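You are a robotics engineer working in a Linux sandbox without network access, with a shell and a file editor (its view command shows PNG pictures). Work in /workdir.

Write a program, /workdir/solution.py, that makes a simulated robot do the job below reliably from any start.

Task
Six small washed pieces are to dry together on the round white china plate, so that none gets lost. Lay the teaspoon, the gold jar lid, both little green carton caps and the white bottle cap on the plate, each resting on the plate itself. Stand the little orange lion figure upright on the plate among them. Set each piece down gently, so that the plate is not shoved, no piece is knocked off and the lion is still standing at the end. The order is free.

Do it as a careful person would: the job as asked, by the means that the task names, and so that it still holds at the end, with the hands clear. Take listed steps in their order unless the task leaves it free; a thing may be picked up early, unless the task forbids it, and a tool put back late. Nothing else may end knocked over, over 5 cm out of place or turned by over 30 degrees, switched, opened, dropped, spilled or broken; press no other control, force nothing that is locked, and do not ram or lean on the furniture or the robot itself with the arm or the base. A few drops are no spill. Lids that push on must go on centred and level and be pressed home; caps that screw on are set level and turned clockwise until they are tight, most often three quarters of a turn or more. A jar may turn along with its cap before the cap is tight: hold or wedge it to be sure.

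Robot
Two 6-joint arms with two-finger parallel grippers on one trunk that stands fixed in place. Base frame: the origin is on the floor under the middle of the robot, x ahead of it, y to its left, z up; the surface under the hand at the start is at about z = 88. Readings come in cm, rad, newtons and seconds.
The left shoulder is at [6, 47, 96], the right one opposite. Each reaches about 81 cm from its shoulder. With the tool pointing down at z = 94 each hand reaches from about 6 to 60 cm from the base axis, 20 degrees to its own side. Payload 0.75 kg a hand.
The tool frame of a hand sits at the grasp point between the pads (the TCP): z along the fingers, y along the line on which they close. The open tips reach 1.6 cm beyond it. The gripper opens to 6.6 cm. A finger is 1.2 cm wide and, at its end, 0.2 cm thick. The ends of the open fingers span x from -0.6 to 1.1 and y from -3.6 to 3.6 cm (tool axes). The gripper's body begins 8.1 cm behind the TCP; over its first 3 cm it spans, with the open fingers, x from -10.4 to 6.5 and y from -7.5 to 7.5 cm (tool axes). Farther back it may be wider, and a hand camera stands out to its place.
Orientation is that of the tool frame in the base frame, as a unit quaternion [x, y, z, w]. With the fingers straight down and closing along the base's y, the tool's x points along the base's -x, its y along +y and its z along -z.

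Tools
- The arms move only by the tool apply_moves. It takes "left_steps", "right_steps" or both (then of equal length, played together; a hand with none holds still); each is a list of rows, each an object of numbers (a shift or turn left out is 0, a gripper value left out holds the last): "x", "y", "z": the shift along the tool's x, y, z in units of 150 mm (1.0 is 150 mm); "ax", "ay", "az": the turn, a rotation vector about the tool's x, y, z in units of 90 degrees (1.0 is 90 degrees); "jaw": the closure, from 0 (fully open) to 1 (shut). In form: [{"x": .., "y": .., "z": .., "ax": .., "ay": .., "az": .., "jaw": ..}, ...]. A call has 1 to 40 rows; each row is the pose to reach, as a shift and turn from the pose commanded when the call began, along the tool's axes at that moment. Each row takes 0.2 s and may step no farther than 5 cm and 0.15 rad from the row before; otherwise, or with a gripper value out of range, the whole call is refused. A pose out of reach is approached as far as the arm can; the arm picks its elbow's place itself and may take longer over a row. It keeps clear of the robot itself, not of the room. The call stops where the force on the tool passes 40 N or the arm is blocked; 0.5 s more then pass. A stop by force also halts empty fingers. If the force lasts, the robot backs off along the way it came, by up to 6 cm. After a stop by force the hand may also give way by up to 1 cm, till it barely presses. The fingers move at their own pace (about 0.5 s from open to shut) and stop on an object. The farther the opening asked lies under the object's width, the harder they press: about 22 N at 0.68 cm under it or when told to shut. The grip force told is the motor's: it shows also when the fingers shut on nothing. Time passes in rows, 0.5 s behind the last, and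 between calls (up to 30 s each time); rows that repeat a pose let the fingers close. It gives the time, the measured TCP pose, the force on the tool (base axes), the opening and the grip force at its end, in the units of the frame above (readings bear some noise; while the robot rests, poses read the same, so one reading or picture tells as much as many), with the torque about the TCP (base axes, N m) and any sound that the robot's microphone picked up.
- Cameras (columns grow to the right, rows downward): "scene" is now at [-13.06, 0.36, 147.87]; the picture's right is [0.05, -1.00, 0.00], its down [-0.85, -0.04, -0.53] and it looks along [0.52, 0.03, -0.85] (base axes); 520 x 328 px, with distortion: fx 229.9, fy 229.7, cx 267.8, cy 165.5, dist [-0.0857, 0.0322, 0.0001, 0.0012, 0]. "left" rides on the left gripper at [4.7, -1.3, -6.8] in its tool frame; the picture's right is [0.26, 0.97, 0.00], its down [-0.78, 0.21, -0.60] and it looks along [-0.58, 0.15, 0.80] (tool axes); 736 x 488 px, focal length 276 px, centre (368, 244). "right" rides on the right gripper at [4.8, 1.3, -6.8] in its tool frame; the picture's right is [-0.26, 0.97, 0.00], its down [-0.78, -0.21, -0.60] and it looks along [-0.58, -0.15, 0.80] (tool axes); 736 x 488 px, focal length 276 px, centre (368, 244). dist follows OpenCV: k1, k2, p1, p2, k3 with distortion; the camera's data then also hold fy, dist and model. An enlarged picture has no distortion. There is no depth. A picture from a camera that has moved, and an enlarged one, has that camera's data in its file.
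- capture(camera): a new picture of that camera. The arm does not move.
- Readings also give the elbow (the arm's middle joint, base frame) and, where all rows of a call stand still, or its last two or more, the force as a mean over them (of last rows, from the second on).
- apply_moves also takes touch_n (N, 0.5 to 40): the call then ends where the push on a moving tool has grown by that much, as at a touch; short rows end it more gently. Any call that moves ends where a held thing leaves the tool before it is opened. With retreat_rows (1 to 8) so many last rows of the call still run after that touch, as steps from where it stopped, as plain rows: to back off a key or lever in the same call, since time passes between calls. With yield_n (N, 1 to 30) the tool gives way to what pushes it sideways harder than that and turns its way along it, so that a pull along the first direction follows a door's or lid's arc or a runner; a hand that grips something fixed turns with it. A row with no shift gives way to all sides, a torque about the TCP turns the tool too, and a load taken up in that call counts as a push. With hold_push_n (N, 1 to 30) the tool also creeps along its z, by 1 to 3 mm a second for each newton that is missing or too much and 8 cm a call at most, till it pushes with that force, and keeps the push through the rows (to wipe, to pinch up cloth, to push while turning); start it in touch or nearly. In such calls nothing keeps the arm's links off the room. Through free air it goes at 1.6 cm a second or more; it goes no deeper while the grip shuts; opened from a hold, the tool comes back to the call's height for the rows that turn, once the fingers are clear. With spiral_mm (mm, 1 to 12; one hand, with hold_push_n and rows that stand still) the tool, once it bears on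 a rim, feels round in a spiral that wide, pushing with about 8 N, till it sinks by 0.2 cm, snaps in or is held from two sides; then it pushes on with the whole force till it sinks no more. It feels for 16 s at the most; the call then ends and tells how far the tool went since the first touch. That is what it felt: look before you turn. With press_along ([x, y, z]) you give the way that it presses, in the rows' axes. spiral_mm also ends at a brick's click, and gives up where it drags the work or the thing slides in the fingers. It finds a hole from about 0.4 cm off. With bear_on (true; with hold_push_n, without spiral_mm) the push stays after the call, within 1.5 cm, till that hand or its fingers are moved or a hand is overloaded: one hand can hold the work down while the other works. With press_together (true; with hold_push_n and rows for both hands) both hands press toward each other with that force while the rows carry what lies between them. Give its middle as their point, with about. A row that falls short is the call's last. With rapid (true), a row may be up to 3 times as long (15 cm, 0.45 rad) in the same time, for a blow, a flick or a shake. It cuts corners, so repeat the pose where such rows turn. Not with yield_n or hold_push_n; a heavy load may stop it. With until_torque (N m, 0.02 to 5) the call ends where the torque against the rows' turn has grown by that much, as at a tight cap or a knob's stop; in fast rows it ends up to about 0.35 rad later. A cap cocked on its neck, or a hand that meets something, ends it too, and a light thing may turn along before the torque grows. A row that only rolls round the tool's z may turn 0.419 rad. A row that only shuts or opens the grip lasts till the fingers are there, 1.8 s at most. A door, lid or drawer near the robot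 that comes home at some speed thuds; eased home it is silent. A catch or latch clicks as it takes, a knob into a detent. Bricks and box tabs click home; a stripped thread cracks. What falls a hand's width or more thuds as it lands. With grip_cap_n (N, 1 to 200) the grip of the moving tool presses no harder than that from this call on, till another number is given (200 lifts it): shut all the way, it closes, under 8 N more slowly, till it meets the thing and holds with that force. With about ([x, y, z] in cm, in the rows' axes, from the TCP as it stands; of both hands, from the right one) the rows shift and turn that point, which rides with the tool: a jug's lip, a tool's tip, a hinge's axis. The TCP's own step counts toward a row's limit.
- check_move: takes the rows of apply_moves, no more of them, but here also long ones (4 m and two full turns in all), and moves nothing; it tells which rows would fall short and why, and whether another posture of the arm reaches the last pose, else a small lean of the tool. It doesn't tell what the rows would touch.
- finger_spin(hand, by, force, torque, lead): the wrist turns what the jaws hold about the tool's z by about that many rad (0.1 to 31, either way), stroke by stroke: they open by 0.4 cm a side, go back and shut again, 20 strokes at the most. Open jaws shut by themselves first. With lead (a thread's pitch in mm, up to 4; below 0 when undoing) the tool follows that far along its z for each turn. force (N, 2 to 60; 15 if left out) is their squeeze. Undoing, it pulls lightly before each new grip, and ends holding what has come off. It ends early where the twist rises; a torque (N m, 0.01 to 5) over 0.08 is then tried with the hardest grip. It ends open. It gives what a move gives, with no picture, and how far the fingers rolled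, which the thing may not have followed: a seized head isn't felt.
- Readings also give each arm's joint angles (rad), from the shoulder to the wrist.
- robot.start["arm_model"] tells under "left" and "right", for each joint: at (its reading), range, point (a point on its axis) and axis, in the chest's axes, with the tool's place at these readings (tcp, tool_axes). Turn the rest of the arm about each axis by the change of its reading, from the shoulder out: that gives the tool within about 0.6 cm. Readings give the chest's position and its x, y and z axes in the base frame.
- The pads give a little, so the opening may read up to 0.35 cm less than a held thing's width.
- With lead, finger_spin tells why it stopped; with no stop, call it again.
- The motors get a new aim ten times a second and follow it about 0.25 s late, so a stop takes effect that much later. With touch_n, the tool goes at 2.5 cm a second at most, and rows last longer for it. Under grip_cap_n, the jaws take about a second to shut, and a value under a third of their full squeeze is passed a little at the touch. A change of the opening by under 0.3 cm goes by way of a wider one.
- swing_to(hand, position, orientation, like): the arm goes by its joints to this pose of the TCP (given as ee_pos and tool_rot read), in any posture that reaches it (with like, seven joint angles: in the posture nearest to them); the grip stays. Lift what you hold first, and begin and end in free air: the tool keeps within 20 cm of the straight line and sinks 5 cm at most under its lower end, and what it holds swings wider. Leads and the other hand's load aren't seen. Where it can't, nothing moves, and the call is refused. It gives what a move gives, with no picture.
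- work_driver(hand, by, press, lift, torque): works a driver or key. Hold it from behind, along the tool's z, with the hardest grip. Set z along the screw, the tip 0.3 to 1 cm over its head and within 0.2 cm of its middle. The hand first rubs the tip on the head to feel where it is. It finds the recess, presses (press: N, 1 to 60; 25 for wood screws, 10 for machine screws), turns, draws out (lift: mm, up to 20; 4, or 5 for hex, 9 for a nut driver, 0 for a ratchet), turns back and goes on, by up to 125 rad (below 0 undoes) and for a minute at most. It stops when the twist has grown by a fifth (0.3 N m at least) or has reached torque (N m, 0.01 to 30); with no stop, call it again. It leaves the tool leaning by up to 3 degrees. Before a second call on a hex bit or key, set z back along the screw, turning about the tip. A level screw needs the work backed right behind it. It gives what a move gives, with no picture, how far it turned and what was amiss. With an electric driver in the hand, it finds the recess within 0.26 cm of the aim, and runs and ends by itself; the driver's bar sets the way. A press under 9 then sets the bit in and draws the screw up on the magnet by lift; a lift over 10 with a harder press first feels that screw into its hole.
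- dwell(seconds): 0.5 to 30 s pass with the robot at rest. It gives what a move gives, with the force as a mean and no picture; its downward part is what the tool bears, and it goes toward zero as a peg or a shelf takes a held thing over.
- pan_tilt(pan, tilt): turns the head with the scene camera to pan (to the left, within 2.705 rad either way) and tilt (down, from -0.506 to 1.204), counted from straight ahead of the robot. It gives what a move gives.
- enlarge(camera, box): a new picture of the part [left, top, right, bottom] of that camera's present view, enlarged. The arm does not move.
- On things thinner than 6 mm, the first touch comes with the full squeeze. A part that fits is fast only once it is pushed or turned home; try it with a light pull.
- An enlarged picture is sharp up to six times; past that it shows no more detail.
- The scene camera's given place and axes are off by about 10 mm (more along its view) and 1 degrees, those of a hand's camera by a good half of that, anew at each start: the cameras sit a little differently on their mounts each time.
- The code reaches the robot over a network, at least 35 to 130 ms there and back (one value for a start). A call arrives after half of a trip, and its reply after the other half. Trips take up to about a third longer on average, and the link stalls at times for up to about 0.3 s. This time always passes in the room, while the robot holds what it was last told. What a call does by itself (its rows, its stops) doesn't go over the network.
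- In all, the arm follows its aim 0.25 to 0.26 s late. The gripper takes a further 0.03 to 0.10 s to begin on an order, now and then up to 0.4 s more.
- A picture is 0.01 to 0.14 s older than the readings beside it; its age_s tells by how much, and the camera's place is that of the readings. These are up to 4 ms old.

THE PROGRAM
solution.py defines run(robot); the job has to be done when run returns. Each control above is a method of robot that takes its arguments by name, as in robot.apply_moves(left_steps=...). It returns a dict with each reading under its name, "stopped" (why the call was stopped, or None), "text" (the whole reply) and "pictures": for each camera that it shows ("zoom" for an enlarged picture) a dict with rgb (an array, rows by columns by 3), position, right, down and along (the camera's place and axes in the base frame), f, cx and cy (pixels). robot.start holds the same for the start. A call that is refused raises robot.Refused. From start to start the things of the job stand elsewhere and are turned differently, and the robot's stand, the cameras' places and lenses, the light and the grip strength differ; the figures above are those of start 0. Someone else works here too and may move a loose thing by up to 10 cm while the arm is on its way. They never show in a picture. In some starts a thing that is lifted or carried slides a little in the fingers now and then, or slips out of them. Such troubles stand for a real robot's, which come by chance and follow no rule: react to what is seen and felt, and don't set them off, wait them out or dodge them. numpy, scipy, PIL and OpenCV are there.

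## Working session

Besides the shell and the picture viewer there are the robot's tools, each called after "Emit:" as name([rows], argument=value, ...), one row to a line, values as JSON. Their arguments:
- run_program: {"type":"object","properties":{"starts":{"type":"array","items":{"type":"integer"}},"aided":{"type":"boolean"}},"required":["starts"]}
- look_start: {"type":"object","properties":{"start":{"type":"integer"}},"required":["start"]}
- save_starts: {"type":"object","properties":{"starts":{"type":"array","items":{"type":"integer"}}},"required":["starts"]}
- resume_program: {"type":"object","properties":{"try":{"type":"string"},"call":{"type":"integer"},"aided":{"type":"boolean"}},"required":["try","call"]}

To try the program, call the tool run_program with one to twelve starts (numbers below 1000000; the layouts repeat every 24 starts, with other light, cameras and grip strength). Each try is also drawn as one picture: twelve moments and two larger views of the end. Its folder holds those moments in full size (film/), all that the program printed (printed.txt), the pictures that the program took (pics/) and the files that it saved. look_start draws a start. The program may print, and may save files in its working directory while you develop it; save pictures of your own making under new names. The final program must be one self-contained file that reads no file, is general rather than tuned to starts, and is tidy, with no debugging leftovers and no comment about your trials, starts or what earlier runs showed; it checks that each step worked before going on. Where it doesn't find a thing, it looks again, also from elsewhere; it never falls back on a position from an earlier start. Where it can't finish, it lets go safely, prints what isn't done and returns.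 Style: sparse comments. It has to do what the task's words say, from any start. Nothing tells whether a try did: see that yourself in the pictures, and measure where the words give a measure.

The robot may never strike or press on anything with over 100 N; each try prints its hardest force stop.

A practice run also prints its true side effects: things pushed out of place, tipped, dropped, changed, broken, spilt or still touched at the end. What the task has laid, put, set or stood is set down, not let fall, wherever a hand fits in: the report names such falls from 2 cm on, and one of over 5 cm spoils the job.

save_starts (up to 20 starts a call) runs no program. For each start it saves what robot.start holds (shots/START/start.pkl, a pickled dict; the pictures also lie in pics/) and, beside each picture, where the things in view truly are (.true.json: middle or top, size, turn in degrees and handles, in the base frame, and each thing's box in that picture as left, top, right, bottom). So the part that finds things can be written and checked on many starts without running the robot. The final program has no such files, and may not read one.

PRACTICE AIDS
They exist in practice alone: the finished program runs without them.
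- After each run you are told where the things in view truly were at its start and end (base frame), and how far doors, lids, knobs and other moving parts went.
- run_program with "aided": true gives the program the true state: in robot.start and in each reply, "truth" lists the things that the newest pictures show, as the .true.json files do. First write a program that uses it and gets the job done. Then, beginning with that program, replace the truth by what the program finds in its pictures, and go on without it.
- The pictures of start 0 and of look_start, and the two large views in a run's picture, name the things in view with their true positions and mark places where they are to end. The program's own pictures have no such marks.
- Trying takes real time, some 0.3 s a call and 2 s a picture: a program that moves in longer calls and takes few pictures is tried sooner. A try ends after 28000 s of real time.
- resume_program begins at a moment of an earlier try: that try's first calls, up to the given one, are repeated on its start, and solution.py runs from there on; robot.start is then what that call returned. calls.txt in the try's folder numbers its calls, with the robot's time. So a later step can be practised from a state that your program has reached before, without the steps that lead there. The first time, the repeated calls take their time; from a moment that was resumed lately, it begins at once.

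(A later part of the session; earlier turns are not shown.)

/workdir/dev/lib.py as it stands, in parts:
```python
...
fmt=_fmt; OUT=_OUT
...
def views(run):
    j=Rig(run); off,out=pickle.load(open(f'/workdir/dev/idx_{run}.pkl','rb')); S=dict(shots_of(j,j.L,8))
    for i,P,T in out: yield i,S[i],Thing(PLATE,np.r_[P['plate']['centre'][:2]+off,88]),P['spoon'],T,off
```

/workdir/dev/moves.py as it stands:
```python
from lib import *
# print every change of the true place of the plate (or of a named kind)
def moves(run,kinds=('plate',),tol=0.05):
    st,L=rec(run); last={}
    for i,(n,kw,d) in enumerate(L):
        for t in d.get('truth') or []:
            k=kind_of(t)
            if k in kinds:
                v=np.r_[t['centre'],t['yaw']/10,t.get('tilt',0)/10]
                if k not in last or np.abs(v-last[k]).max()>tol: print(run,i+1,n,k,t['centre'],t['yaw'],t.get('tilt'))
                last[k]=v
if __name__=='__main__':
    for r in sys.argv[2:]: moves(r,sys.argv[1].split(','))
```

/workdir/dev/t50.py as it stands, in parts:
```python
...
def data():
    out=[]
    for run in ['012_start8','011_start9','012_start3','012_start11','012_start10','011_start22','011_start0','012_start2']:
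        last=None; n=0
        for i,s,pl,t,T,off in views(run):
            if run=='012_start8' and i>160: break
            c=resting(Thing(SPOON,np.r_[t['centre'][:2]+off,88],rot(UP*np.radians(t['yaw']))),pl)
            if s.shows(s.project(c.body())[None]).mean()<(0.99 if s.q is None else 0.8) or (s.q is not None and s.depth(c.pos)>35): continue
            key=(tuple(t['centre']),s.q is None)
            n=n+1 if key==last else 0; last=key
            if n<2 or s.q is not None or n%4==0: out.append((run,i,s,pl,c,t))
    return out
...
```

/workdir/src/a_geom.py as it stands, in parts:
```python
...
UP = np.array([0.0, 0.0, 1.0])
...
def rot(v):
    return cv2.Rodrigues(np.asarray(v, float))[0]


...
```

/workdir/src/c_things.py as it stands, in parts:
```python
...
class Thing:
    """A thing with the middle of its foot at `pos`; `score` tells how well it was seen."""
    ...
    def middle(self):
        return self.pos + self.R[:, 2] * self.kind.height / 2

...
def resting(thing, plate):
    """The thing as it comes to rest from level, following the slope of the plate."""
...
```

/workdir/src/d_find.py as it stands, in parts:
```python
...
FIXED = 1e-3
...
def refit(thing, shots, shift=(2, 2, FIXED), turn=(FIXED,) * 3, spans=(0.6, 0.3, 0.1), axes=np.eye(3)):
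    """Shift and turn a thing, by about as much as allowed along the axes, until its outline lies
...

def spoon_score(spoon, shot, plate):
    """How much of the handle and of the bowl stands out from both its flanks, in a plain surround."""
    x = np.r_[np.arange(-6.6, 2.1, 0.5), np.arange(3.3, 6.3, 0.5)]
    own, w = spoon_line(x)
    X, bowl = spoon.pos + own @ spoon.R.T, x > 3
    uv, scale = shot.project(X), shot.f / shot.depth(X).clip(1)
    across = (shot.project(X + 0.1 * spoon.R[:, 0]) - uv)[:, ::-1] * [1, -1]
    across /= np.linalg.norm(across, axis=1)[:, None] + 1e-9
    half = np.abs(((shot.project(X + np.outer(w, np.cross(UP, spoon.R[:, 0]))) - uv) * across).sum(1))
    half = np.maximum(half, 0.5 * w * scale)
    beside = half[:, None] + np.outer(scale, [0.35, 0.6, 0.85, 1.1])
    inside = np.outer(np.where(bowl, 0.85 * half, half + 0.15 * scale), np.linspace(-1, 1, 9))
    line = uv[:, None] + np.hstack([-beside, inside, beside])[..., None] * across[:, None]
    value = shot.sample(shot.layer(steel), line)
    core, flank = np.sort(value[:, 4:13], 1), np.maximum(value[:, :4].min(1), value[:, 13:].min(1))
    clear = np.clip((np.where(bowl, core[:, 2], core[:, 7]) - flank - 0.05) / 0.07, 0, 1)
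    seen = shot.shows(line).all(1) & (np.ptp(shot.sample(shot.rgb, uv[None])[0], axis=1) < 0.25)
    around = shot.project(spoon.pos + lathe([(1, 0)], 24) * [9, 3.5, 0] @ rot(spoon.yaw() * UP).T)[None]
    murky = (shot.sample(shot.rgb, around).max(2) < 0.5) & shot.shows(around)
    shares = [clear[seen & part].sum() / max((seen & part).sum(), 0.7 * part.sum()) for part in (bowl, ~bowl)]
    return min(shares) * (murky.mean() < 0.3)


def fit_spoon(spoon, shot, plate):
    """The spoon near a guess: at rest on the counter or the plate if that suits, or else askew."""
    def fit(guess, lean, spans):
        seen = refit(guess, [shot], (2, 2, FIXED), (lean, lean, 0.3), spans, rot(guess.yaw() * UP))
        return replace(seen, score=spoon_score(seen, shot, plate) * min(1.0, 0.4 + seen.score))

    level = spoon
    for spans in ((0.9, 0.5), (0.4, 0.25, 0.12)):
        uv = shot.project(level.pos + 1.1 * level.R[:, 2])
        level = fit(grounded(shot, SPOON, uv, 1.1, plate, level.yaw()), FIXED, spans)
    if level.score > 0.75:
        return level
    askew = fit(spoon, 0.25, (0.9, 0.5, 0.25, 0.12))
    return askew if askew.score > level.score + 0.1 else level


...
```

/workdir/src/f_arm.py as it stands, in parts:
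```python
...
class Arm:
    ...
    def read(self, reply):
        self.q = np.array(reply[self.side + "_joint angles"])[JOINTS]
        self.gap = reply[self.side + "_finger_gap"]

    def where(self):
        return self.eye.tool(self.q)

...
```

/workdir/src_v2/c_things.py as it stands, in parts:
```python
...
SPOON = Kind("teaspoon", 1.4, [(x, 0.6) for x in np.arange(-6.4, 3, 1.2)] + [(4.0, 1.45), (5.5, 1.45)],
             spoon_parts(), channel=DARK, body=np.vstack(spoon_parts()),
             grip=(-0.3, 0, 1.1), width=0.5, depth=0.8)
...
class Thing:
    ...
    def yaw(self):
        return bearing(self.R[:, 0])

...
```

```bash
cd /workdir/dev; export OMP_NUM_THREADS=1 OPENBLAS_NUM_THREADS=1; python moves.py spoon 012_start10 011_start9 | cut -c5- | awk '{printf "%s %s %s%s%s %s t%s; ", $1,$2,$5,$6,$7,$8,$9}'; echo; cat > t53.py <<'E'
from lib import *
import inspect as I
src=open('/workdir/src/d_find.py').read(); a=src.index('def spoon_score('); b=src.index('def fit_spoon(')
exec(src[a:b].replace('spoon_score','shares_of').replace('return min(shares) * (murky.mean() < 0.3)','return np.array(shares),(np.where(bowl, core[:, 2], core[:, 7]) - flank)'))
for i,s,pl,t,T,off in views('011_start9'):
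    if i in (112,113,114,188,223) and s.q is None:
        for roll in (0,0.45,-0.45):
            c=resting(Thing(SPOON,np.r_[t['centre'][:2]+off,88],rot(UP*np.radians(t['yaw']))),pl)
            Q=rot(roll*c.R[:,0]); m=c.middle(); c.pos,c.R=m+Q@(c.pos-m),Q@c.R
            f=refit(c,[s],(2,2,FIXED),(0.05,0.25,0.3),(0.9,0.5,0.25,0.12),rot(c.yaw()*UP)); sh,v=shares_of(f,s,pl)
            print(i,roll,fmt(f),sh,v if i==223 else '')
E
python t53.py
```

```text
start10 1 [35.6,-16.5,88.7] -73.0 t0; start10 74 [35.3,-16.6,88.7] -71.0 t10; start10 75 [34.6,-15.4,92.7] -70.0 t9; start10 76 [55.9,6.8,93.1] -29.0 t8; start10 79 [57.0,6.3,91.4] -34.0 t9; start10 81 [57.4,6.0,90.9] -34.0 t8; start10 82 [57.6,6.0,90.6] -34.0 t9; start10 83 [57.6,6.1,90.4] -34.0 t9; start10 84 [57.5,6.1,90.4] -34.0 t8; start10 85 [57.4,5.8,89.8] -33.0 t31; start10 206 [56.9,5.5,89.6] -32.0 t31; start9 1 [38.7,-20.8,88.7] 158.0 t0; start9 83 [38.7,-20.8,88.7] 158.0 t1; start9 84 [39.8,-21.3,88.7] 160.0 t5; start9 100 [39.8,-21.4,88.7] 159.0 t2; start9 101 [39.7,-21.2,92.2] 160.0 t1; start9 102 [36.2,7.2,92.7] -115.0 t1; start9 105 [36.1,7.1,91.5] -115.0 t2; start9 107 [36.1,7.2,90.6] -115.0 t2; start9 108 [36.2,7.2,90.1] -115.0 t2; start9 109 [36.2,7.1,90.1] -115.0 t2; start9 110 [36.6,7.0,89.7] -116.0 t26; 
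114 0 <teasp 36.69,6.89,89.02 yaw-113 tilt3 s0.44> [0.48 0.95] 
114 0.45 <teasp 37.04,6.76,89.09 yaw-110 tilt26 s0.42> [0.48 0.91] 
114 -0.45 <teasp 36.60,7.05,89.09 yaw-115 tilt26 s0.61> [0.48 0.87] 
188 0 <teasp 36.95,6.90,89.02 yaw-116 tilt2 s0.00> [0. 0.] 
188 0.45 <teasp 37.22,6.77,89.09 yaw-116 tilt26 s0.00> [0. 0.] 
188 -0.45 <teasp 36.68,7.03,89.09 yaw-116 tilt26 s0.00> [0. 0.] 
223 0 <teasp 36.64,6.87,89.02 yaw-117 tilt2 s0.37> [1.   0.71] [ 0.23  0.19  0.22  0.21  0.19  0.22  0.23  0.18  0.17  0.15  0.1   0.12  0.09  0.07  0.01 -0.02 -0.02  0.06  0.22  0.22  0.19  0.19  0.24  0.25]
223 0.45 <teasp 36.96,6.83,89.09 yaw-112 tilt26 s0.31> [1.   0.72] [ 0.24  0.22  0.2   0.21  0.18  0.16  0.23  0.21  0.19  0.15  0.13  0.1   0.11  0.06  0.02 -0.02 -0.04  0.06  0.23  0.2   0.18  0.17  0.19  0.23]
223 -0.45 <teasp 36.62,7.08,89.09 yaw-116 tilt26 s0.44> [1.   0.69] [ 0.24  0.23  0.19  0.21  0.18  0.06  0.01  0.02 -0.03  0.07  0.11  0.12  0.11  0.18  0.15  0.13  0.1   0.08  0.22  0.23  0.2   0.17  0.21  0.24]
```

```bash
cd /workdir; ls; wc -l src/*.py; cat src/a_geom.py src/b_cam.py src/c_things.py
```

```text
dev
m1.png
m2.png
m_hand.png
m_scene.png
pics
runs
shots
show_truth.py
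solution.py
src
src_v1
src_v2
start0
   94 src/a_geom.py
  212 src/b_cam.py
  169 src/c_things.py
  261 src/d_find.py
   78 src/e_cal.py
  167 src/f_arm.py
   87 src/g_scene.py
  319 src/h_plan.py
  322 src/i_job.py
 1709 total
"""Lay five small pieces on a plate and stand a lion figure among them.

The head camera surveys the counter, each arm is calibrated against what lies there, and the
hand cameras guide every grasp and every set-down. Lengths are in cm, angles in rad.
"""
import itertools
from collections import Counter
from dataclasses import dataclass, field, replace
from functools import lru_cache

import cv2
import numpy as np
from scipy.optimize import least_squares
from scipy.spatial.transform import Rotation

COUNTER = 88.0
UP = np.array([0.0, 0.0, 1.0])
DOWN = np.diag([-1.0, 1.0, -1.0])
JOINTS = [0, 1, 3, 4, 5, 6]


def rot(v):
    return cv2.Rodrigues(np.asarray(v, float))[0]


def rotvec(R):
    return Rotation.from_matrix(R).as_rotvec()


def tool(heading, lean=0.0, roll=0.0):
    """Fingers down, closing across `heading`, their tips swung towards it by `lean` and left by `roll`."""
    return rot(heading * UP) @ rot([0, -lean, 0]) @ rot([roll, 0, 0]) @ DOWN


def wrap(angle):
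    return (angle + np.pi) % (2 * np.pi) - np.pi


def bearing(v):
    return np.arctan2(v[1], v[0])


def flat(angle):
    return np.array([np.cos(angle), np.sin(angle), 0.0])


def apart(a, b):
    return np.hypot(a[0] - b[0], a[1] - b[1])


def box(x, y, z, n):
    """A grid of points over three spans."""
    return np.array(list(itertools.product(*(np.linspace(*span, k) for span, k in zip((x, y, z), n)))))


def lathe(profile, n=48):
    """Rings of points, one for each radius and height."""
    a = np.linspace(0, 2 * np.pi, n, endpoint=False)
    return np.vstack([np.c_[r * np.cos(a), r * np.sin(a), np.full(n, z)] for r, z in profile])


class Chain:
    """Kinematics of one arm."""

    def __init__(self, model, chest):
        self.at = np.array(model["at"])[JOINTS]
        self.range = np.array(model["range"])[JOINTS]
        self.points = np.array(model["point"])[JOINTS] + chest
        axes = np.array(model["axis"])[JOINTS]
        self.axes = axes / np.linalg.norm(axes, axis=1, keepdims=True)
        self.tcp = np.array(model["tcp"]) + chest
        self.frame = Rotation.from_matrix(np.array(model["tool_axes"]).T).as_matrix()
        self.shoulder = self.points[1]

    def forward(self, q):
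        """Tool position and frame, and each joint's axis and a point on it."""
        R, t, axes, points = np.eye(3), np.zeros(3), [], []
        for axis, point, turn in zip(self.axes, self.points, q - self.at):
            axes.append(R @ axis)
            points.append(R @ point + t)
            Q = rot(axis * turn)
            t, R = t + R @ (point - Q @ point), R @ Q
        return R @ self.tcp + t, R @ self.frame, np.array(axes), np.array(points)

    def inverse(self, p, R, q):
        """Joint angles near q for a tool pose, or None."""
        for _ in range(25):
            p0, R0, axes, points = self.forward(q)
            error = np.r_[p - p0, rotvec(R @ R0.T)]
            if np.abs(error).max() < 1e-5:
                return q
            step = np.linalg.lstsq(np.c_[np.cross(axes, p0 - points), axes].T, error, rcond=1e-5)[0]
            q = q + step * min(1.0, 0.4 / np.abs(step).max())
        return None


def mix(*weights):
    return lambda rgb: rgb @ np.float32(weights)


BRIGHT, DARK, EITHER = mix(1 / 3, 1 / 3, 1 / 3), mix(-1 / 3, -1 / 3, -1 / 3), mix(1 / 3, 1 / 3, 1 / 3)


def steel(rgb):
    """Polished steel is dark and, unlike a shadow, mirrors the room's warm tones; vivid colours count as ground."""
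    warmth = np.log((rgb[..., 0] + 0.08) / (rgb[..., 1] + 0.08)).clip(-0.03, 0.12)
    value = np.minimum(3.5 * warmth + 0.42 * (0.9 - rgb.mean(2)), 0.37)
    vivid = cv2.dilate(np.clip((np.ptp(rgb, axis=2) - 0.25) / 0.1, 0, 1), np.ones((5, 5), np.uint8))
    return cv2.morphologyEx(value * (1 - vivid), cv2.MORPH_CLOSE, np.ones((3, 3), np.uint8))


def camera_frame(picture):
    axes = np.stack([picture["right"], picture["down"], picture["along"]], 1)
    return np.array(picture["position"], float), Rotation.from_matrix(axes).as_matrix()


class HeadEye:
    """The head camera; x is the turn and the shift of its mount."""
    spread = np.array([0.015] * 3 + [1.0] * 3)

    def __init__(self):
        self.x = np.zeros(6)

    def place(self, shot):
        C, R = shot.given
        return C + R @ self.x[3:], R @ rot(self.x[:3])

    def slopes(self, shot, X, g):
        """How residuals with gradient g at the points X change with x."""
        return -np.c_[np.cross(X - shot.C, g) @ shot.R, g @ shot.R]


class HandEye:
    """A hand camera and the true geometry of its arm; x is the turn and the shift of the
    mount, the offset of each joint, its give under gravity, and the shift of the arm's base."""
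    spread = np.array([0.012] * 3 + [0.6, 0.6, 1.0] + [0.02] * 3 + [0.07] * 3 + [0.01] * 6 + [0.15] * 3)

    def __init__(self, chain):
        self.chain, self.x = chain, np.zeros(21)
        self.offset = self.bias = self.frame = None

    def learn_mount(self, views):
        """The nominal mount, from pairs of joint readings and pictures."""
        tools = [self.chain.forward(q)[:2] for q, _ in views]
        cameras = [camera_frame(picture) for _, picture in views]
        fit = np.linalg.lstsq(np.vstack([np.c_[R, np.eye(3)] for _, R in tools]),
                              np.hstack([c[0] - t[0] for c, t in zip(cameras, tools)]), rcond=None)[0]
        self.offset, self.bias = fit[:3], fit[3:]
        self.frame = Rotation.from_matrix([t[1].T @ c[1] for c, t in zip(cameras, tools)]).mean().as_matrix()

    def shot(self, picture, q, gap):
        """The picture's own place is steadier than the joint readings, so they are taken from it."""
        C, Rc = camera_frame(picture)
        R = Rc @ self.frame.T
        return Shot(picture, self, self.chain.inverse(C - self.bias - R @ self.offset, R, q), gap)

    def load(self, q):
        p, R, axes, points = self.chain.forward(q)
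        return np.cross(axes, p - 11 * R[:, 2] - points)[:, 2] / [1, 50, 30, 10, 10, 10]

    def bend(self, q):
        return self.x[6:12] + self.x[12:18] * self.load(q)

    def tool(self, q):
        p, R = self.chain.forward(q + self.bend(q))[:2]
        return p + self.x[18:], R

    def joints(self, p, R, near):
        q = self.chain.inverse(p - self.x[18:], R, near)
        return None if q is None else q - self.bend(q - self.bend(q))

    def place(self, shot):
        p, R = shot.hand = self.tool(shot.q)
        return p + R @ (self.offset + self.frame @ self.x[3:6]), R @ self.frame @ rot(self.x[:3])

    def slopes(self, shot, X, g):
        axes, points = self.chain.forward(shot.q + self.bend(shot.q))[2:]
        joints = np.cross(X, g) @ axes.T - g @ np.cross(axes, points).T
        return -np.c_[np.cross(X - shot.C, g) @ shot.R, g @ shot.R, joints, joints * self.load(shot.q), g]


def finger(side, gap, top):
    """Corners of one finger in the tool frame, from its tip back to z = top."""
    return np.array([[x, side * (gap / 2 + y), 1.6 - back] for back in (0.0, 1.6 - top)
                     for x in (-0.41 - 0.154 * back, 0.70 + 0.209 * back)
                     for y in (0.1, 0.24 + 0.408 * back)])


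class Shot:
    """A white-balanced picture together with the camera's corrected place."""

    def __init__(self, picture, eye, q=None, gap=None):
        rgb = cv2.GaussianBlur(np.asarray(picture["rgb"], np.float32), (0, 0), 0.6)
        pixels = rgb[::4, ::4].reshape(-1, 3)
        low = pixels.min(1)
        self.rgb = rgb / np.median(pixels[low >= np.percentile(low, 70)], 0).clip(20)
        self.size, self.layers = np.array(rgb.shape[1::-1]), {}
        self.f, self.centre = picture["f"], np.array([picture["cx"], picture["cy"]]) - 0.5
        self.eye, self.q, self.gap, self.given = eye, q, gap, camera_frame(picture)
        self.update()
        self.mask_fingers()

    def update(self):
        self.C, self.R = self.eye.place(self)
        self.sightings = {}

    def layer(self, channel):
        if channel not in self.layers:
            self.layers[channel] = channel(self.rgb)
        return self.layers[channel]

    def fingers(self, top):
        p, R = self.hand
        return [p + finger(side, self.gap, top) @ R.T for side in (-1, 1)]

    def mask_fingers(self):
        hidden = np.zeros(self.rgb.shape[:2], np.uint8)
        for corners in self.fingers(-6.0) if self.q is not None else []:
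            hull = cv2.convexHull(self.project(corners).astype(np.int32))
            cv2.fillConvexPoly(hidden, hull, 1)
        self.hidden = cv2.dilate(hidden, np.ones((7, 7), np.uint8))

    def depth(self, X):
        return (X - self.C) @ self.R[:, 2]

    def project(self, X):
        d = (X - self.C) @ self.R
        return self.centre + self.f * d[..., :2] / np.maximum(d[..., 2:], 0.3)

    def ground(self, uv, z):
        ray = self.R @ np.r_[(uv - self.centre) / self.f, 1.0]
        return self.C + ray * (z - self.C[2]) / min(ray[2], -1e-3)

    def sample(self, image, uv, outside=0.0):
        uv = uv.astype(np.float32)
        return cv2.remap(image, uv[..., 0], uv[..., 1], cv2.INTER_LINEAR, borderValue=outside)

    def shows(self, uv):
        return self.sample(self.hidden, uv, 1) == 0

    def top_view(self, area, z, step, channel=None):
        """The picture laid on the plane at z: pixels, where they are valid, and their places."""
        x, y = np.meshgrid(*(np.arange(low, high, step) for low, high in zip(*area)))
        X = np.dstack([x, y, np.full_like(x, z)])
        uv = self.project(X)
        image = self.layer(channel) if channel else self.rgb
        return self.sample(image, uv), self.shows(uv) & (self.depth(X) > 1), X

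    def outline(self, parts):
        """Points along the silhouette of convex parts, and its outward normals in the picture."""
        points, normals, hulls = [], [], []
        for part in parts:
            part = part[self.depth(part) > 1.0]
            if len(part) < 4:
                continue
            uv = self.project(part)
            ring = cv2.convexHull(uv.astype(np.float32), returnPoints=False).ravel()
            side = np.roll(uv[ring], -1, 0) - uv[ring]
            length = np.linalg.norm(side, axis=1) + 1e-9
            stretch = length * self.depth(part[ring] + part[np.roll(ring, -1)] - self.C)
            ends = np.cumsum(stretch)
            along = np.linspace(0, ends[-1], int(np.clip(length.sum() / 3, 12, 160)), endpoint=False)
            i = np.searchsorted(ends, along)
            share = ((ends[i] - along) / stretch[i])[:, None]
            points.append(share * part[ring][i] + (1 - share) * part[np.roll(ring, -1)][i])
            normal = side[:, ::-1] * [1, -1] / length[:, None]
            normals.append(normal[i])
            hulls.append((normal, (normal * uv[ring]).sum(1)))
        if not points:
            return np.zeros((0, 3)), np.zeros((0, 2))
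        owner = np.repeat(np.arange(len(points)), [len(p) for p in points])
        points, normals = np.vstack(points), np.vstack(normals)
        uv, keep = self.project(points), np.ones(len(points), bool)
        for k, (normal, offset) in enumerate(hulls):
            keep &= (owner == k) | ((uv @ normal.T - offset).max(1) > 0.5)
        return points[keep], normals[keep]

    def edges(self, X, normals, channel, span, least=0.03, masked=True):
        """Search along the normals for the steepest drop of a colour channel.
        Gives the points with an edge, its pixel and normal, and how many points were in view."""
        if not len(X):
            return X, normals, normals, 0
        steps = np.arange(-span - 1, span + 1.1, 0.5)
        uv = self.project(X)
        line = uv[:, None] + steps[:, None] * normals[:, None]
        seen = ((line > 0) & (line < self.size - 1)).all((1, 2))
        if masked:
            seen &= self.shows(uv[:, None] + np.array([-2, 0, 2])[:, None] * normals[:, None]).all(1)
        value = self.sample(self.layer(channel), line)
        drop = value[:, :-3] - value[:, 3:]
        if channel is EITHER:
            drop = np.maximum(drop, -0.6 * drop)
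        if masked:
            drop *= self.shows(line)[:, :-3] & self.shows(line)[:, 3:]
        j = drop.argmax(1)
        i = np.flatnonzero(seen & (j > 0) & (j < drop.shape[1] - 1) & (drop.max(1) > least))
        a, b, c = (drop[i, j[i] + k] for k in (-1, 0, 1))
        shift = steps[j[i]] + 0.75 + 0.25 * (a - c) / (a - 2 * b + c - 1e-9)
        return X[i], uv[i] + shift[:, None] * normals[i], normals[i], int(seen.sum())

    def misfit(self, X, pixels, normals):
        """Distances of projected points from their edges, and the gradient by the points."""
        d = (X - self.C) @ self.R
        across = (normals * d[:, :2]).sum(1) / d[:, 2]
        g = np.c_[normals, -across] * (self.f / d[:, 2:]) @ self.R.T
        return ((self.project(X) - pixels) * normals).sum(1), g


@dataclass(eq=False)
class Kind:
    """A sort of thing. Its outline is that of the convex `parts` and shows in the colour `channel`;
    `discs` (offset along x, radius) cover its footprint; `body` holds points on its outside.
    It is gripped at one of `grips`, where it is `width` wide, with the tips `depth` beyond that point."""
    name: str
    height: float
    discs: list
    parts: list = None
    channel: object = BRIGHT
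    hues: tuple = None
    body: np.ndarray = None
    grips: list = None
    width: float = 0.0
    depth: float = 0.0


def ball(radii, centre, n=160):
    k = np.arange(n) + 0.5
    z = 1 - 2 * k / n
    r = np.sqrt(1 - z * z)
    return np.c_[r * np.cos(2.4 * k), r * np.sin(2.4 * k), z] * radii + centre


def lion_parts():
    mane = [ball(0.57, [1.42 * np.sin(t), 0.32, 2.28 + 1.43 * np.cos(t)])
            for t in np.linspace(-2.09, 2.09, 7)]
    return [lathe([(1.0, 0), (1.0, 1.5)]), ball([1.62, 1.27, 1.56], [0, 0, 2.33], 400)] + mane


SPOON_PROFILE = np.array([(-7.0, 0.32, 0.13), (-6.3, 0.46, 0.2), (-4.7, 0.3, 0.3), (-2.0, 0.22, 0.83),
                          (1.1, 0.15, 1.33), (2.4, 0.17, 1.33), (3.3, 1.0, 0.8), (4.5, 1.3, 0.8), (6.3, 0.9, 0.8)])
SPOON_BALANCE = 1.5


def spoon_line(x):
    """Points on the spoon's middle line, and its half width there."""
    width, z = (np.interp(x, SPOON_PROFILE[:, 0], SPOON_PROFILE[:, k]) for k in (1, 2))
    return np.c_[x, 0 * x, z], width


def spoon_parts():
    sections = [box((x, x), (-w, w), (z - 0.07, z + 0.07), (1, 2, 2)) for x, w, z in SPOON_PROFILE[:6]]
    bowl = lathe([(1.0, 1.05), (0.5, 0.35), (0.1, 0.0)], 32)
    bowl[:, 1:] *= 1 - 0.1 * bowl[:, :1]
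    bowl = bowl * [2.3, 1.37, 1] + [4.75, 0, 0]
    return [np.vstack(pair) for pair in zip(sections, sections[1:])] + [bowl]


PLATE = Kind("plate", 2.0, [(0, 10.0)], [lathe([(9.97, 1.93), (9.97, 1.98)], 72)])
ROLL = Kind("kitchen roll", 23.0, [(0, 5.7)])
BOTTLE = Kind("spray bottle", 27.0, [(-2.7, 3.4), (0, 3.4), (2.7, 3.4)])
TAP = Kind("tap", 30.0, [(-8, 5.0), (0, 5.0), (8, 5.0)])
GOLD = Kind("gold jar lid", 1.4, [(0, 3.05)], [lathe([(2.96, 0), (2.92, 1.27), (2.72, 1.35)])],
            channel=mix(0.7, 0.7, -1.4), hues=(36.5, 62), body=lathe([(3.0, 0), (3.0, 1.4), (0, 0)], 20),
            grips=[(0, 0, 0.85)], width=6.0, depth=0.6)
GREEN = Kind("green carton cap", 1.1, [(0, 1.35)], [lathe([(1.3, 0), (1.26, 0.92), (1.09, 1.07)])],
             channel=mix(-1, 2, -1), hues=(85, 165), body=lathe([(1.3, 0), (1.3, 1.1)], 16),
             grips=[(0, 0, 0.75)], width=2.6, depth=0.5)
WHITE = Kind("white bottle cap", 1.8, [(0, 1.7)], [lathe([(1.69, 1.77)])],
             channel=EITHER, body=lathe([(1.7, 0), (1.7, 1.8)], 16),
             grips=[(0, 0, 1.1)], width=3.4, depth=0.8)
SPOON = Kind("teaspoon", 1.4, [(x, 0.6) for x in np.arange(-6.4, 3, 1.2)] + [(4.0, 1.45), (5.5, 1.45)],
             spoon_parts(), channel=steel,
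             body=np.vstack([spoon_line(np.arange(-7, 2.5, 0.3))[0] - 0.1 * UP, spoon_parts()[-1][::2]]),
             grips=spoon_line(np.array([-0.3, -1.7, 1.2, -3.0]))[0], width=0.5, depth=0.8)
LION = Kind("lion", 4.2, [(0, 1.9)], lion_parts(), channel=mix(1, 0, -1), hues=(14, 36.5),
            body=np.vstack([lathe([(1.0, 0)], 16), ball(1.62, [0, 0, 2.35], 80)]),
            grips=[(0, 0, 2.33)], width=3.4, depth=1.3)
PIECES = {GOLD: 1, SPOON: 1, GREEN: 2, WHITE: 1, LION: 1}


@dataclass(eq=False)
class Thing:
    """A thing with the middle of its foot at `pos`; `score` tells how well it was seen."""
    kind: Kind
    pos: np.ndarray
    R: np.ndarray = field(default_factory=lambda: np.eye(3))
    score: float = 0.0

    def parts(self):
        return [self.pos + part @ self.R.T for part in self.kind.parts]

    def body(self):
        return self.pos + self.kind.body @ self.R.T

    def middle(self):
        return self.pos + self.R[:, 2] * self.kind.height / 2

    def grip(self, k=0):
        return self.pos + self.R @ self.kind.grips[k]

    def top(self):
        return np.vstack(self.parts())[:, 2].max() if self.kind.parts else self.pos[2] + self.kind.height

    def yaw(self):
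        return bearing(self.R[:, 0])

    def tilt(self):
        return np.arccos(min(1.0, self.R[2, 2]))

    def fallen(self):
        return self.kind is LION and self.tilt() > 0.6

    def way(self):
        """The bearing of a long piece, which is gripped across it; None for a round one."""
        if self.fallen():
            return bearing(self.R[:, 2])
        return self.yaw() if self.kind is SPOON else None

    def discs(self):
        """The footprint as rows of x, y and radius."""
        x, r = np.array(self.kind.discs).T
        return np.c_[self.middle()[:2] + x[:, None] * self.R[:2, 0], r + 0.4 * self.fallen()]


def best(things):
    return max(things, key=lambda thing: thing.score)


def gap_between(a, b):
    a, b = a.discs(), b.discs()
    return (np.linalg.norm(a[:, None, :2] - b[:, :2], axis=2) - a[:, 2:] - b[:, 2]).min()


def dish(r):
    """Height of the plate's inside at a distance from its middle."""
    return COUNTER + np.interp(r, [6.3, 10.0], [0.62, 1.97])


def surface(X, plate):
    """Height of the plate or of the counter under points."""
    r = np.linalg.norm(X[:, :2] - plate.pos[:2], axis=1) if plate else np.full(len(X), np.inf)
    return np.where(r < 10, dish(r), COUNTER)


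def over_plate(thing, plate):
    return plate is not None and apart(thing.middle(), plate.pos) < 9.8


def within_plate(thing, plate):
    discs = thing.discs()
    return (np.linalg.norm(discs[:, :2] - plate.pos[:2], axis=1) + discs[:, 2]).max() < 10.0


def touching(thing, plate):
    """The thing raised or lowered until it just meets what is under it."""
    X = thing.body()
    support = plate if thing.kind is SPOON or over_plate(thing, plate) else None
    return replace(thing, pos=thing.pos + UP * (surface(X, support) - X[:, 2]).max())


def resting(thing, plate):
    """The thing as it comes to rest from level, following the slope of the plate."""
    if thing.fallen():
        return touching(thing, plate)
    way, slope = flat(thing.yaw()), 0.0
    if thing.kind is SPOON:
        slopes, (x, _, z) = np.linspace(-0.5, 0.5, 201), SPOON.body.T
        under = surface(thing.pos + SPOON.body @ rot(thing.yaw() * UP).T, plate) - z
        slope = slopes[(under - np.outer(slopes, x - SPOON_BALANCE)).max(1).argmin()]
    elif over_plate(thing, plate):
        way, r = flat(bearing(thing.pos - plate.pos)), apart(thing.pos, plate.pos)
        foot = 1.0 if thing.kind is LION else thing.kind.width / 2
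        slope = (dish(r + foot) - dish(r - foot)) / (2 * foot)
    R = rot(np.arctan(slope) * np.cross(way, UP)) @ rot(thing.yaw() * UP)
    return touching(replace(thing, R=R), plate)
```

```bash
cd /workdir; cat src/d_find.py
```

```text
SEARCH = np.array([[20.0, -50.0], [73.0, 54.0]])
FIXED = 1e-3


def robust_step(rows, residuals, scale, x, spread):
    """One Gauss-Newton step on pixel residuals, with a prior that keeps x within its spread."""
    weight = 0.5 / np.sqrt(1 + (residuals / scale) ** 2)
    A = np.vstack([rows * weight[:, None], np.diag(1 / spread)])
    return -np.linalg.solve(A.T @ A, A.T @ np.r_[residuals * weight, x / spread])


def refit(thing, shots, shift=(2, 2, FIXED), turn=(FIXED,) * 3, spans=(0.6, 0.3, 0.1), axes=np.eye(3)):
    """Shift and turn a thing, by about as much as allowed along the axes, until its outline lies
    on edges that are sought within the spans. Its score is the share of outline that does."""
    thing, x = replace(thing, score=0.0), np.zeros(6)
    for span in spans:
        found, seen, total = [], 0, 0
        for shot in shots:
            pixels = np.clip(span * shot.f / max(shot.depth(thing.middle()), 5), 2, 30)
            outline = shot.outline(thing.parts())
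            X, uv, normals, count = shot.edges(*outline, thing.kind.channel, pixels)
            found.append((shot, (X - thing.pos) @ thing.R, uv, normals, np.full(len(X), pixels / 3)))
            seen, total = seen + count, total + len(outline[0])
        scale = np.hstack([f[4] for f in found])
        if len(scale) < 6:
            return thing
        for _ in range(3):
            rows, residuals, pivot = [], [], thing.middle()
            for shot, own, uv, normals, _ in found:
                X = thing.pos + own @ thing.R.T
                r, g = shot.misfit(X, uv, normals)
                rows.append(np.c_[g @ axes, np.cross(X - pivot, g) @ axes])
                residuals.append(r)
            step = robust_step(np.vstack(rows), np.hstack(residuals), scale, x, np.r_[shift, turn])
            x += step
            Q = rot(axes @ step[3:])
            thing.pos, thing.R = pivot + axes @ step[:3] + Q @ (thing.pos - pivot), Q @ thing.R
    thing.score = (np.abs(np.hstack(residuals)) < 1.6 * scale).sum() / max(seen, 0.4 * total)
    return thing


def follow(thing, shots, spans=(0.6, 0.3, 0.1), rise=FIXED):
    """Fit a thing anew that may have slid a little on its support."""
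    spin = 0.3 if thing.kind in (SPOON, LION) else FIXED
    return refit(thing, shots, (2, 2, rise), (FIXED, FIXED, spin), spans)


def standing_lion(lion, shots):
    return best(follow(replace(lion, R=rot(yaw * UP)), shots) for yaw in np.arange(8) * np.pi / 4)


def lion_pose(lion, shots, plate):
    """The lion standing or fallen, whichever suits the pictures."""
    head = lion.grip()
    standing = standing_lion(resting(Thing(LION, head), plate), shots)
    if standing.score > 0.8:
        return standing
    attitudes = [rot(way * UP) @ rot([0, 1.45, 0]) @ rot(roll * UP)
                 for way in np.arange(12) * np.pi / 6 for roll in np.arange(8) * np.pi / 4]
    rough = [refit(touching(Thing(LION, head - R @ LION.grips[0], R), plate), shots,
                   (2, 2, 0.5), (0.6,) * 3, (1.0, 0.5, 0.25)) for R in attitudes]
    rough.sort(key=lambda t: -t.score)
    return best([standing] + [refit(t, shots, (1, 1, 0.5), (0.4,) * 3, (0.4, 0.2, 0.1, 0.1)) for t in rough[:12]])


def piece_pose(piece, shots):
    """A piece that may lie askew or on top of another."""
    return best(refit(replace(piece, pos=piece.pos + rise * UP), shots, (1, 1, 1), (0.3,) * 3, (0.9, 0.5, 0.25, 0.1))
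                for rise in (0.0, 1.0))


def close_pose(piece, shot, spans):
    """A piece under the hand. Little of the spoon shows there, and that tells nothing along its length."""
    if piece.kind is SPOON:
        return refit(piece, [shot], (0.1, 2, FIXED), (FIXED, FIXED, 0.3), spans + (0.3, 0.3), rot(piece.yaw() * UP))
    return follow(piece, [shot], spans + (0.22, 0.1), 0.15)


def load_pose(load, shot, axes):
    """A held piece, which may have slid or swung between the pads; y is their closing line."""
    turn = (0.3,) * 3 if load.kind is LION else (0.03, 0.2, FIXED)
    return refit(load, [shot], (0.5, 0.15, 0.4), turn, (0.8, 0.4, 0.2, 0.1, 0.1), axes)


def coloured(shot, hues):
    hue, saturation, value = cv2.split(cv2.cvtColor(shot.rgb, cv2.COLOR_RGB2HSV))
    mask = (hue > hues[0]) & (hue < hues[1]) & (saturation > 0.52) & (value > 0.12) & (shot.hidden == 0)
    return cv2.morphologyEx(mask.astype(np.uint8), cv2.MORPH_OPEN, np.ones((3, 3), np.uint8))


def blobs(shot, kind):
    """Middles of the patches that have a kind's colour and about its size."""
    _, _, stats, middles = cv2.connectedComponentsWithStats(coloured(shot, kind.hues))
    for stat, uv in zip(stats[1:], middles[1:]):
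        pos = shot.ground(uv, COUNTER + kind.height / 2) - UP * kind.height / 2
        if shot.depth(pos) < 100:
            hull = cv2.convexHull(shot.project(pos + np.vstack(kind.parts)).astype(np.float32))
            if 0.3 < stat[4] / cv2.contourArea(hull) < 1.7:
                yield uv


def peaks(score, least, count):
    """Rows and columns of the highest local maxima."""
    cells = np.argwhere((score == cv2.dilate(score, np.ones((15, 15), np.uint8))) & (score > least))
    return sorted(map(tuple, cells), key=lambda cell: -score[cell])[:count]


def ring_score(rgb, valid, radius, blur=0.8):
    """How much each pixel looks like the middle of a bright disc, from -1 to 1."""
    grey = cv2.GaussianBlur(np.log(rgb.mean(2) + 0.05), (0, 0), blur)
    gy, gx = np.gradient(grey)
    gain = cv2.erode(valid.astype(np.float32), np.ones((5, 5), np.uint8)) / (np.hypot(gx, gy) + 0.012)
    y, x = np.mgrid[-int(radius) - 3:int(radius) + 4, -int(radius) - 3:int(radius) + 4]
    r = np.hypot(x, y) + 1e-6
    band = np.exp(-0.5 * ((r - radius) / blur) ** 2)
    band /= band.sum() * r
    return -cv2.filter2D(gx * gain, -1, x * band) - cv2.filter2D(gy * gain, -1, y * band)


def grounded(shot, kind, uv, rise, plate, yaw=0.0):
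    """The resting thing whose point at `rise` over its foot is seen at a pixel."""
    thing = Thing(kind, shot.ground(uv, COUNTER + 1.0 + rise) - rise * UP, rot(yaw * UP))
    for _ in range(3):
        thing = resting(thing, plate)
        point = thing.pos + rise * thing.R[:, 2]
        thing.pos = thing.pos + shot.ground(uv, point[2]) - point
    return thing


def plates(shot):
    rgb, valid, places = shot.top_view(SEARCH, COUNTER + 1.95, 0.25)
    for cell in peaks(ring_score(rgb, valid, 39.9, 1.2), 0.12, 2):
        plate = refit(Thing(PLATE, places[cell] - 1.95 * UP), [shot], (2, 2, 2))
        plate.pos = shot.ground(shot.project(plate.pos + 1.95 * UP), COUNTER + 1.95) - 1.95 * UP
        yield plate


def white_caps(shot, plate):
    rgb, valid, places = shot.top_view(SEARCH, COUNTER + 1.9, 0.15)
    score = ring_score(rgb, valid, 11.3)
    plain = (rgb.min(2) > 0.45) & (rgb.min(2) > 0.75 * rgb.max(2))
    disc = cv2.getStructuringElement(cv2.MORPH_ELLIPSE, (19, 19)).astype(np.float32)
    score *= cv2.filter2D(plain.astype(np.float32), -1, disc / disc.sum()) > 0.9
    for cell in peaks(score, 0.2, 3):
        cap = follow(grounded(shot, WHITE, shot.project(places[cell]), 1.77, plate), [shot], (0.3, 0.1))
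        yield replace(cap, score=cap.score * min(1.0, score[cell] / 0.75))


@lru_cache
def spoon_kernels(angle, step):
    """Filters, about the bowl's middle, for a bowl and a stem that stand out from each of their flanks."""
    y, x = np.mgrid[-48:49, -48:49] * step
    u, v = x * np.cos(angle) + y * np.sin(angle), y * np.cos(angle) - x * np.sin(angle)
    oval, stem = np.hypot(u / 2.25, v / 1.4), np.abs(u + 7.0) < 4.4
    parts = ((oval < 0.9, np.abs(oval - 1.5) < 0.15), (stem & (np.abs(v) < 0.3), stem & (np.abs(np.abs(v) - 1.1) < 0.3)))
    return [np.float32(inside / inside.sum() - flank / flank.sum())
            for inside, beside in parts for flank in (beside & (v > 0), beside & (v < 0))]


def spoon_score(spoon, shot, plate):
    """How much of the handle and of the bowl stands out from both its flanks, in a plain surround."""
    x = np.r_[np.arange(-6.6, 2.1, 0.5), np.arange(3.3, 6.3, 0.5)]
    own, w = spoon_line(x)
    X, bowl = spoon.pos + own @ spoon.R.T, x > 3
    uv, scale = shot.project(X), shot.f / shot.depth(X).clip(1)
    across = (shot.project(X + 0.1 * spoon.R[:, 0]) - uv)[:, ::-1] * [1, -1]
    across /= np.linalg.norm(across, axis=1)[:, None] + 1e-9
    half = np.abs(((shot.project(X + np.outer(w, np.cross(UP, spoon.R[:, 0]))) - uv) * across).sum(1))
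    half = np.maximum(half, 0.5 * w * scale)
    beside = half[:, None] + np.outer(scale, [0.35, 0.6, 0.85, 1.1])
    inside = np.outer(np.where(bowl, 0.85 * half, half + 0.15 * scale), np.linspace(-1, 1, 9))
    line = uv[:, None] + np.hstack([-beside, inside, beside])[..., None] * across[:, None]
    value = shot.sample(shot.layer(steel), line)
    core, flank = np.sort(value[:, 4:13], 1), np.maximum(value[:, :4].min(1), value[:, 13:].min(1))
    clear = np.clip((np.where(bowl, core[:, 2], core[:, 7]) - flank - 0.05) / 0.07, 0, 1)
    seen = shot.shows(line).all(1) & (np.ptp(shot.sample(shot.rgb, uv[None])[0], axis=1) < 0.25)
    around = shot.project(spoon.pos + lathe([(1, 0)], 24) * [9, 3.5, 0] @ rot(spoon.yaw() * UP).T)[None]
    murky = (shot.sample(shot.rgb, around).max(2) < 0.5) & shot.shows(around)
    shares = [clear[seen & part].sum() / max((seen & part).sum(), 0.7 * part.sum()) for part in (bowl, ~bowl)]
    return min(shares) * (murky.mean() < 0.3)


def fit_spoon(spoon, shot, plate):
    """The spoon near a guess: at rest on the counter or the plate if that suits, or else askew."""
    def fit(guess, lean, spans):
        seen = refit(guess, [shot], (2, 2, FIXED), (lean, lean, 0.3), spans, rot(guess.yaw() * UP))
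        return replace(seen, score=spoon_score(seen, shot, plate) * min(1.0, 0.4 + seen.score))

    level = spoon
    for spans in ((0.9, 0.5), (0.4, 0.25, 0.12)):
        uv = shot.project(level.pos + 1.1 * level.R[:, 2])
        level = fit(grounded(shot, SPOON, uv, 1.1, plate, level.yaw()), FIXED, spans)
    if level.score > 0.75:
        return level
    askew = fit(spoon, 0.25, (0.9, 0.5, 0.25, 0.12))
    return askew if askew.score > level.score + 0.1 else level


def spoons(shot, plate, step=0.25):
    value, valid, places = shot.top_view(SEARCH, COUNTER + 0.9, step, steel)
    value = np.float32(np.where(valid, value, np.median(value[valid]) if valid.any() else 0))
    angles = np.radians(np.arange(0, 360, 5))
    match = np.array([np.min([cv2.filter2D(value, -1, kernel) for kernel in spoon_kernels(angle, step)], 0)
                      for angle in angles])
    for cell in peaks(match.max(0), 0.03, 6):
        angle = angles[match[:, cell[0], cell[1]].argmax()]
        uv = shot.project(places[cell] - 4.7 * flat(angle))
        yield fit_spoon(grounded(shot, SPOON, uv, 0.9, plate, angle), shot, plate)


def candidates(shot, kind, plate, avoid):
    if kind is PLATE:
        return list(plates(shot))
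    if kind.hues:
        things = [grounded(shot, kind, uv, kind.height / 2, plate) for uv in blobs(shot, kind)]
    else:
        things = (spoons if kind is SPOON else white_caps)(shot, plate)
    things = [t for t in things if (t.pos[:2] > SEARCH[0] + 4).all() and (t.pos[:2] < SEARCH[1] - 4).all()
              and (shot.q is None or shot.depth(t.pos) < 35) and all(gap_between(t, other) > -1.0 for other in avoid)]
    if kind is LION:
        return [lion_pose(t, [shot], plate) for t in things]
    return [follow(t, [shot]) for t in things] if kind.hues else things


def track(thing, shots, plate):
    """The best sighting of a known thing near its last place."""
    return best(fit_spoon(thing, shot, plate) if thing.kind is SPOON else follow(thing, [shot]) for shot in shots)


def find(shots, kind, count, known=(), plate=None, avoid=()):
    """The best distinct sightings of a kind; known things that are still in place come first."""
    tracked = [track(thing, shots, plate) for thing in known]
    sure = [t for t in tracked if t.score > 0.75]
    if len(sure) < count or len(sure) > 1 and apart(sure[0].pos, sure[1].pos) < 2.0:
        for shot in shots:
            if kind not in shot.sightings:
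                shot.sightings[kind] = candidates(shot, kind, plate, avoid)
            tracked += shot.sightings[kind]
    chosen = []
    for thing in sorted(tracked, key=lambda t: (t not in sure, -t.score)):
        if thing.score > 0.45 and all(apart(thing.middle(), t.middle()) > 2.0 for t in chosen):
            chosen.append(thing)
    return chosen[:count]


def tall_things(shot):
    """The kitchen roll, known by its top and its dark core, the spray bottle, by its label,
    and the tap, by the edge of the sink."""
    rgb, valid, places = shot.top_view(SEARCH + [[15, 0], [8, 0]], COUNTER + ROLL.height, 0.25)
    score = np.minimum(2 * ring_score(rgb, valid, 22.4, 1.2), -ring_score(rgb, valid, 8.0, 1.2))
    found = [Thing(ROLL, places[cell] - ROLL.height * UP) for cell in peaks(score, 0.25, 1)]
    label = cv2.morphologyEx(coloured(shot, (10, 36.5)), cv2.MORPH_CLOSE, np.ones((7, 7), np.uint8))
    for left, top, width, height, area in cv2.connectedComponentsWithStats(label)[2][1:]:
        foot = shot.ground(np.array([left + width / 2, top + height]), COUNTER + 1.0)
        if area * (shot.depth(foot) / shot.f) ** 2 > 24 and 45 < foot[0] < 73 and abs(foot[1]) < 45:
            found.append(Thing(BOTTLE, np.array([foot[0] + 2.9, foot[1], COUNTER]), rot(np.pi / 2 * UP)))
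    rgb, valid, places = shot.top_view([[44, -55], [56, -15]], COUNTER, 0.5)
    sink = np.flatnonzero((np.percentile(rgb.max(2), 90, axis=1) < 0.3) & valid.all(1))
    return found + [Thing(TAP, np.array([57, places[row, 0, 1] - 17, COUNTER])) for row in sink[-1:]]
```

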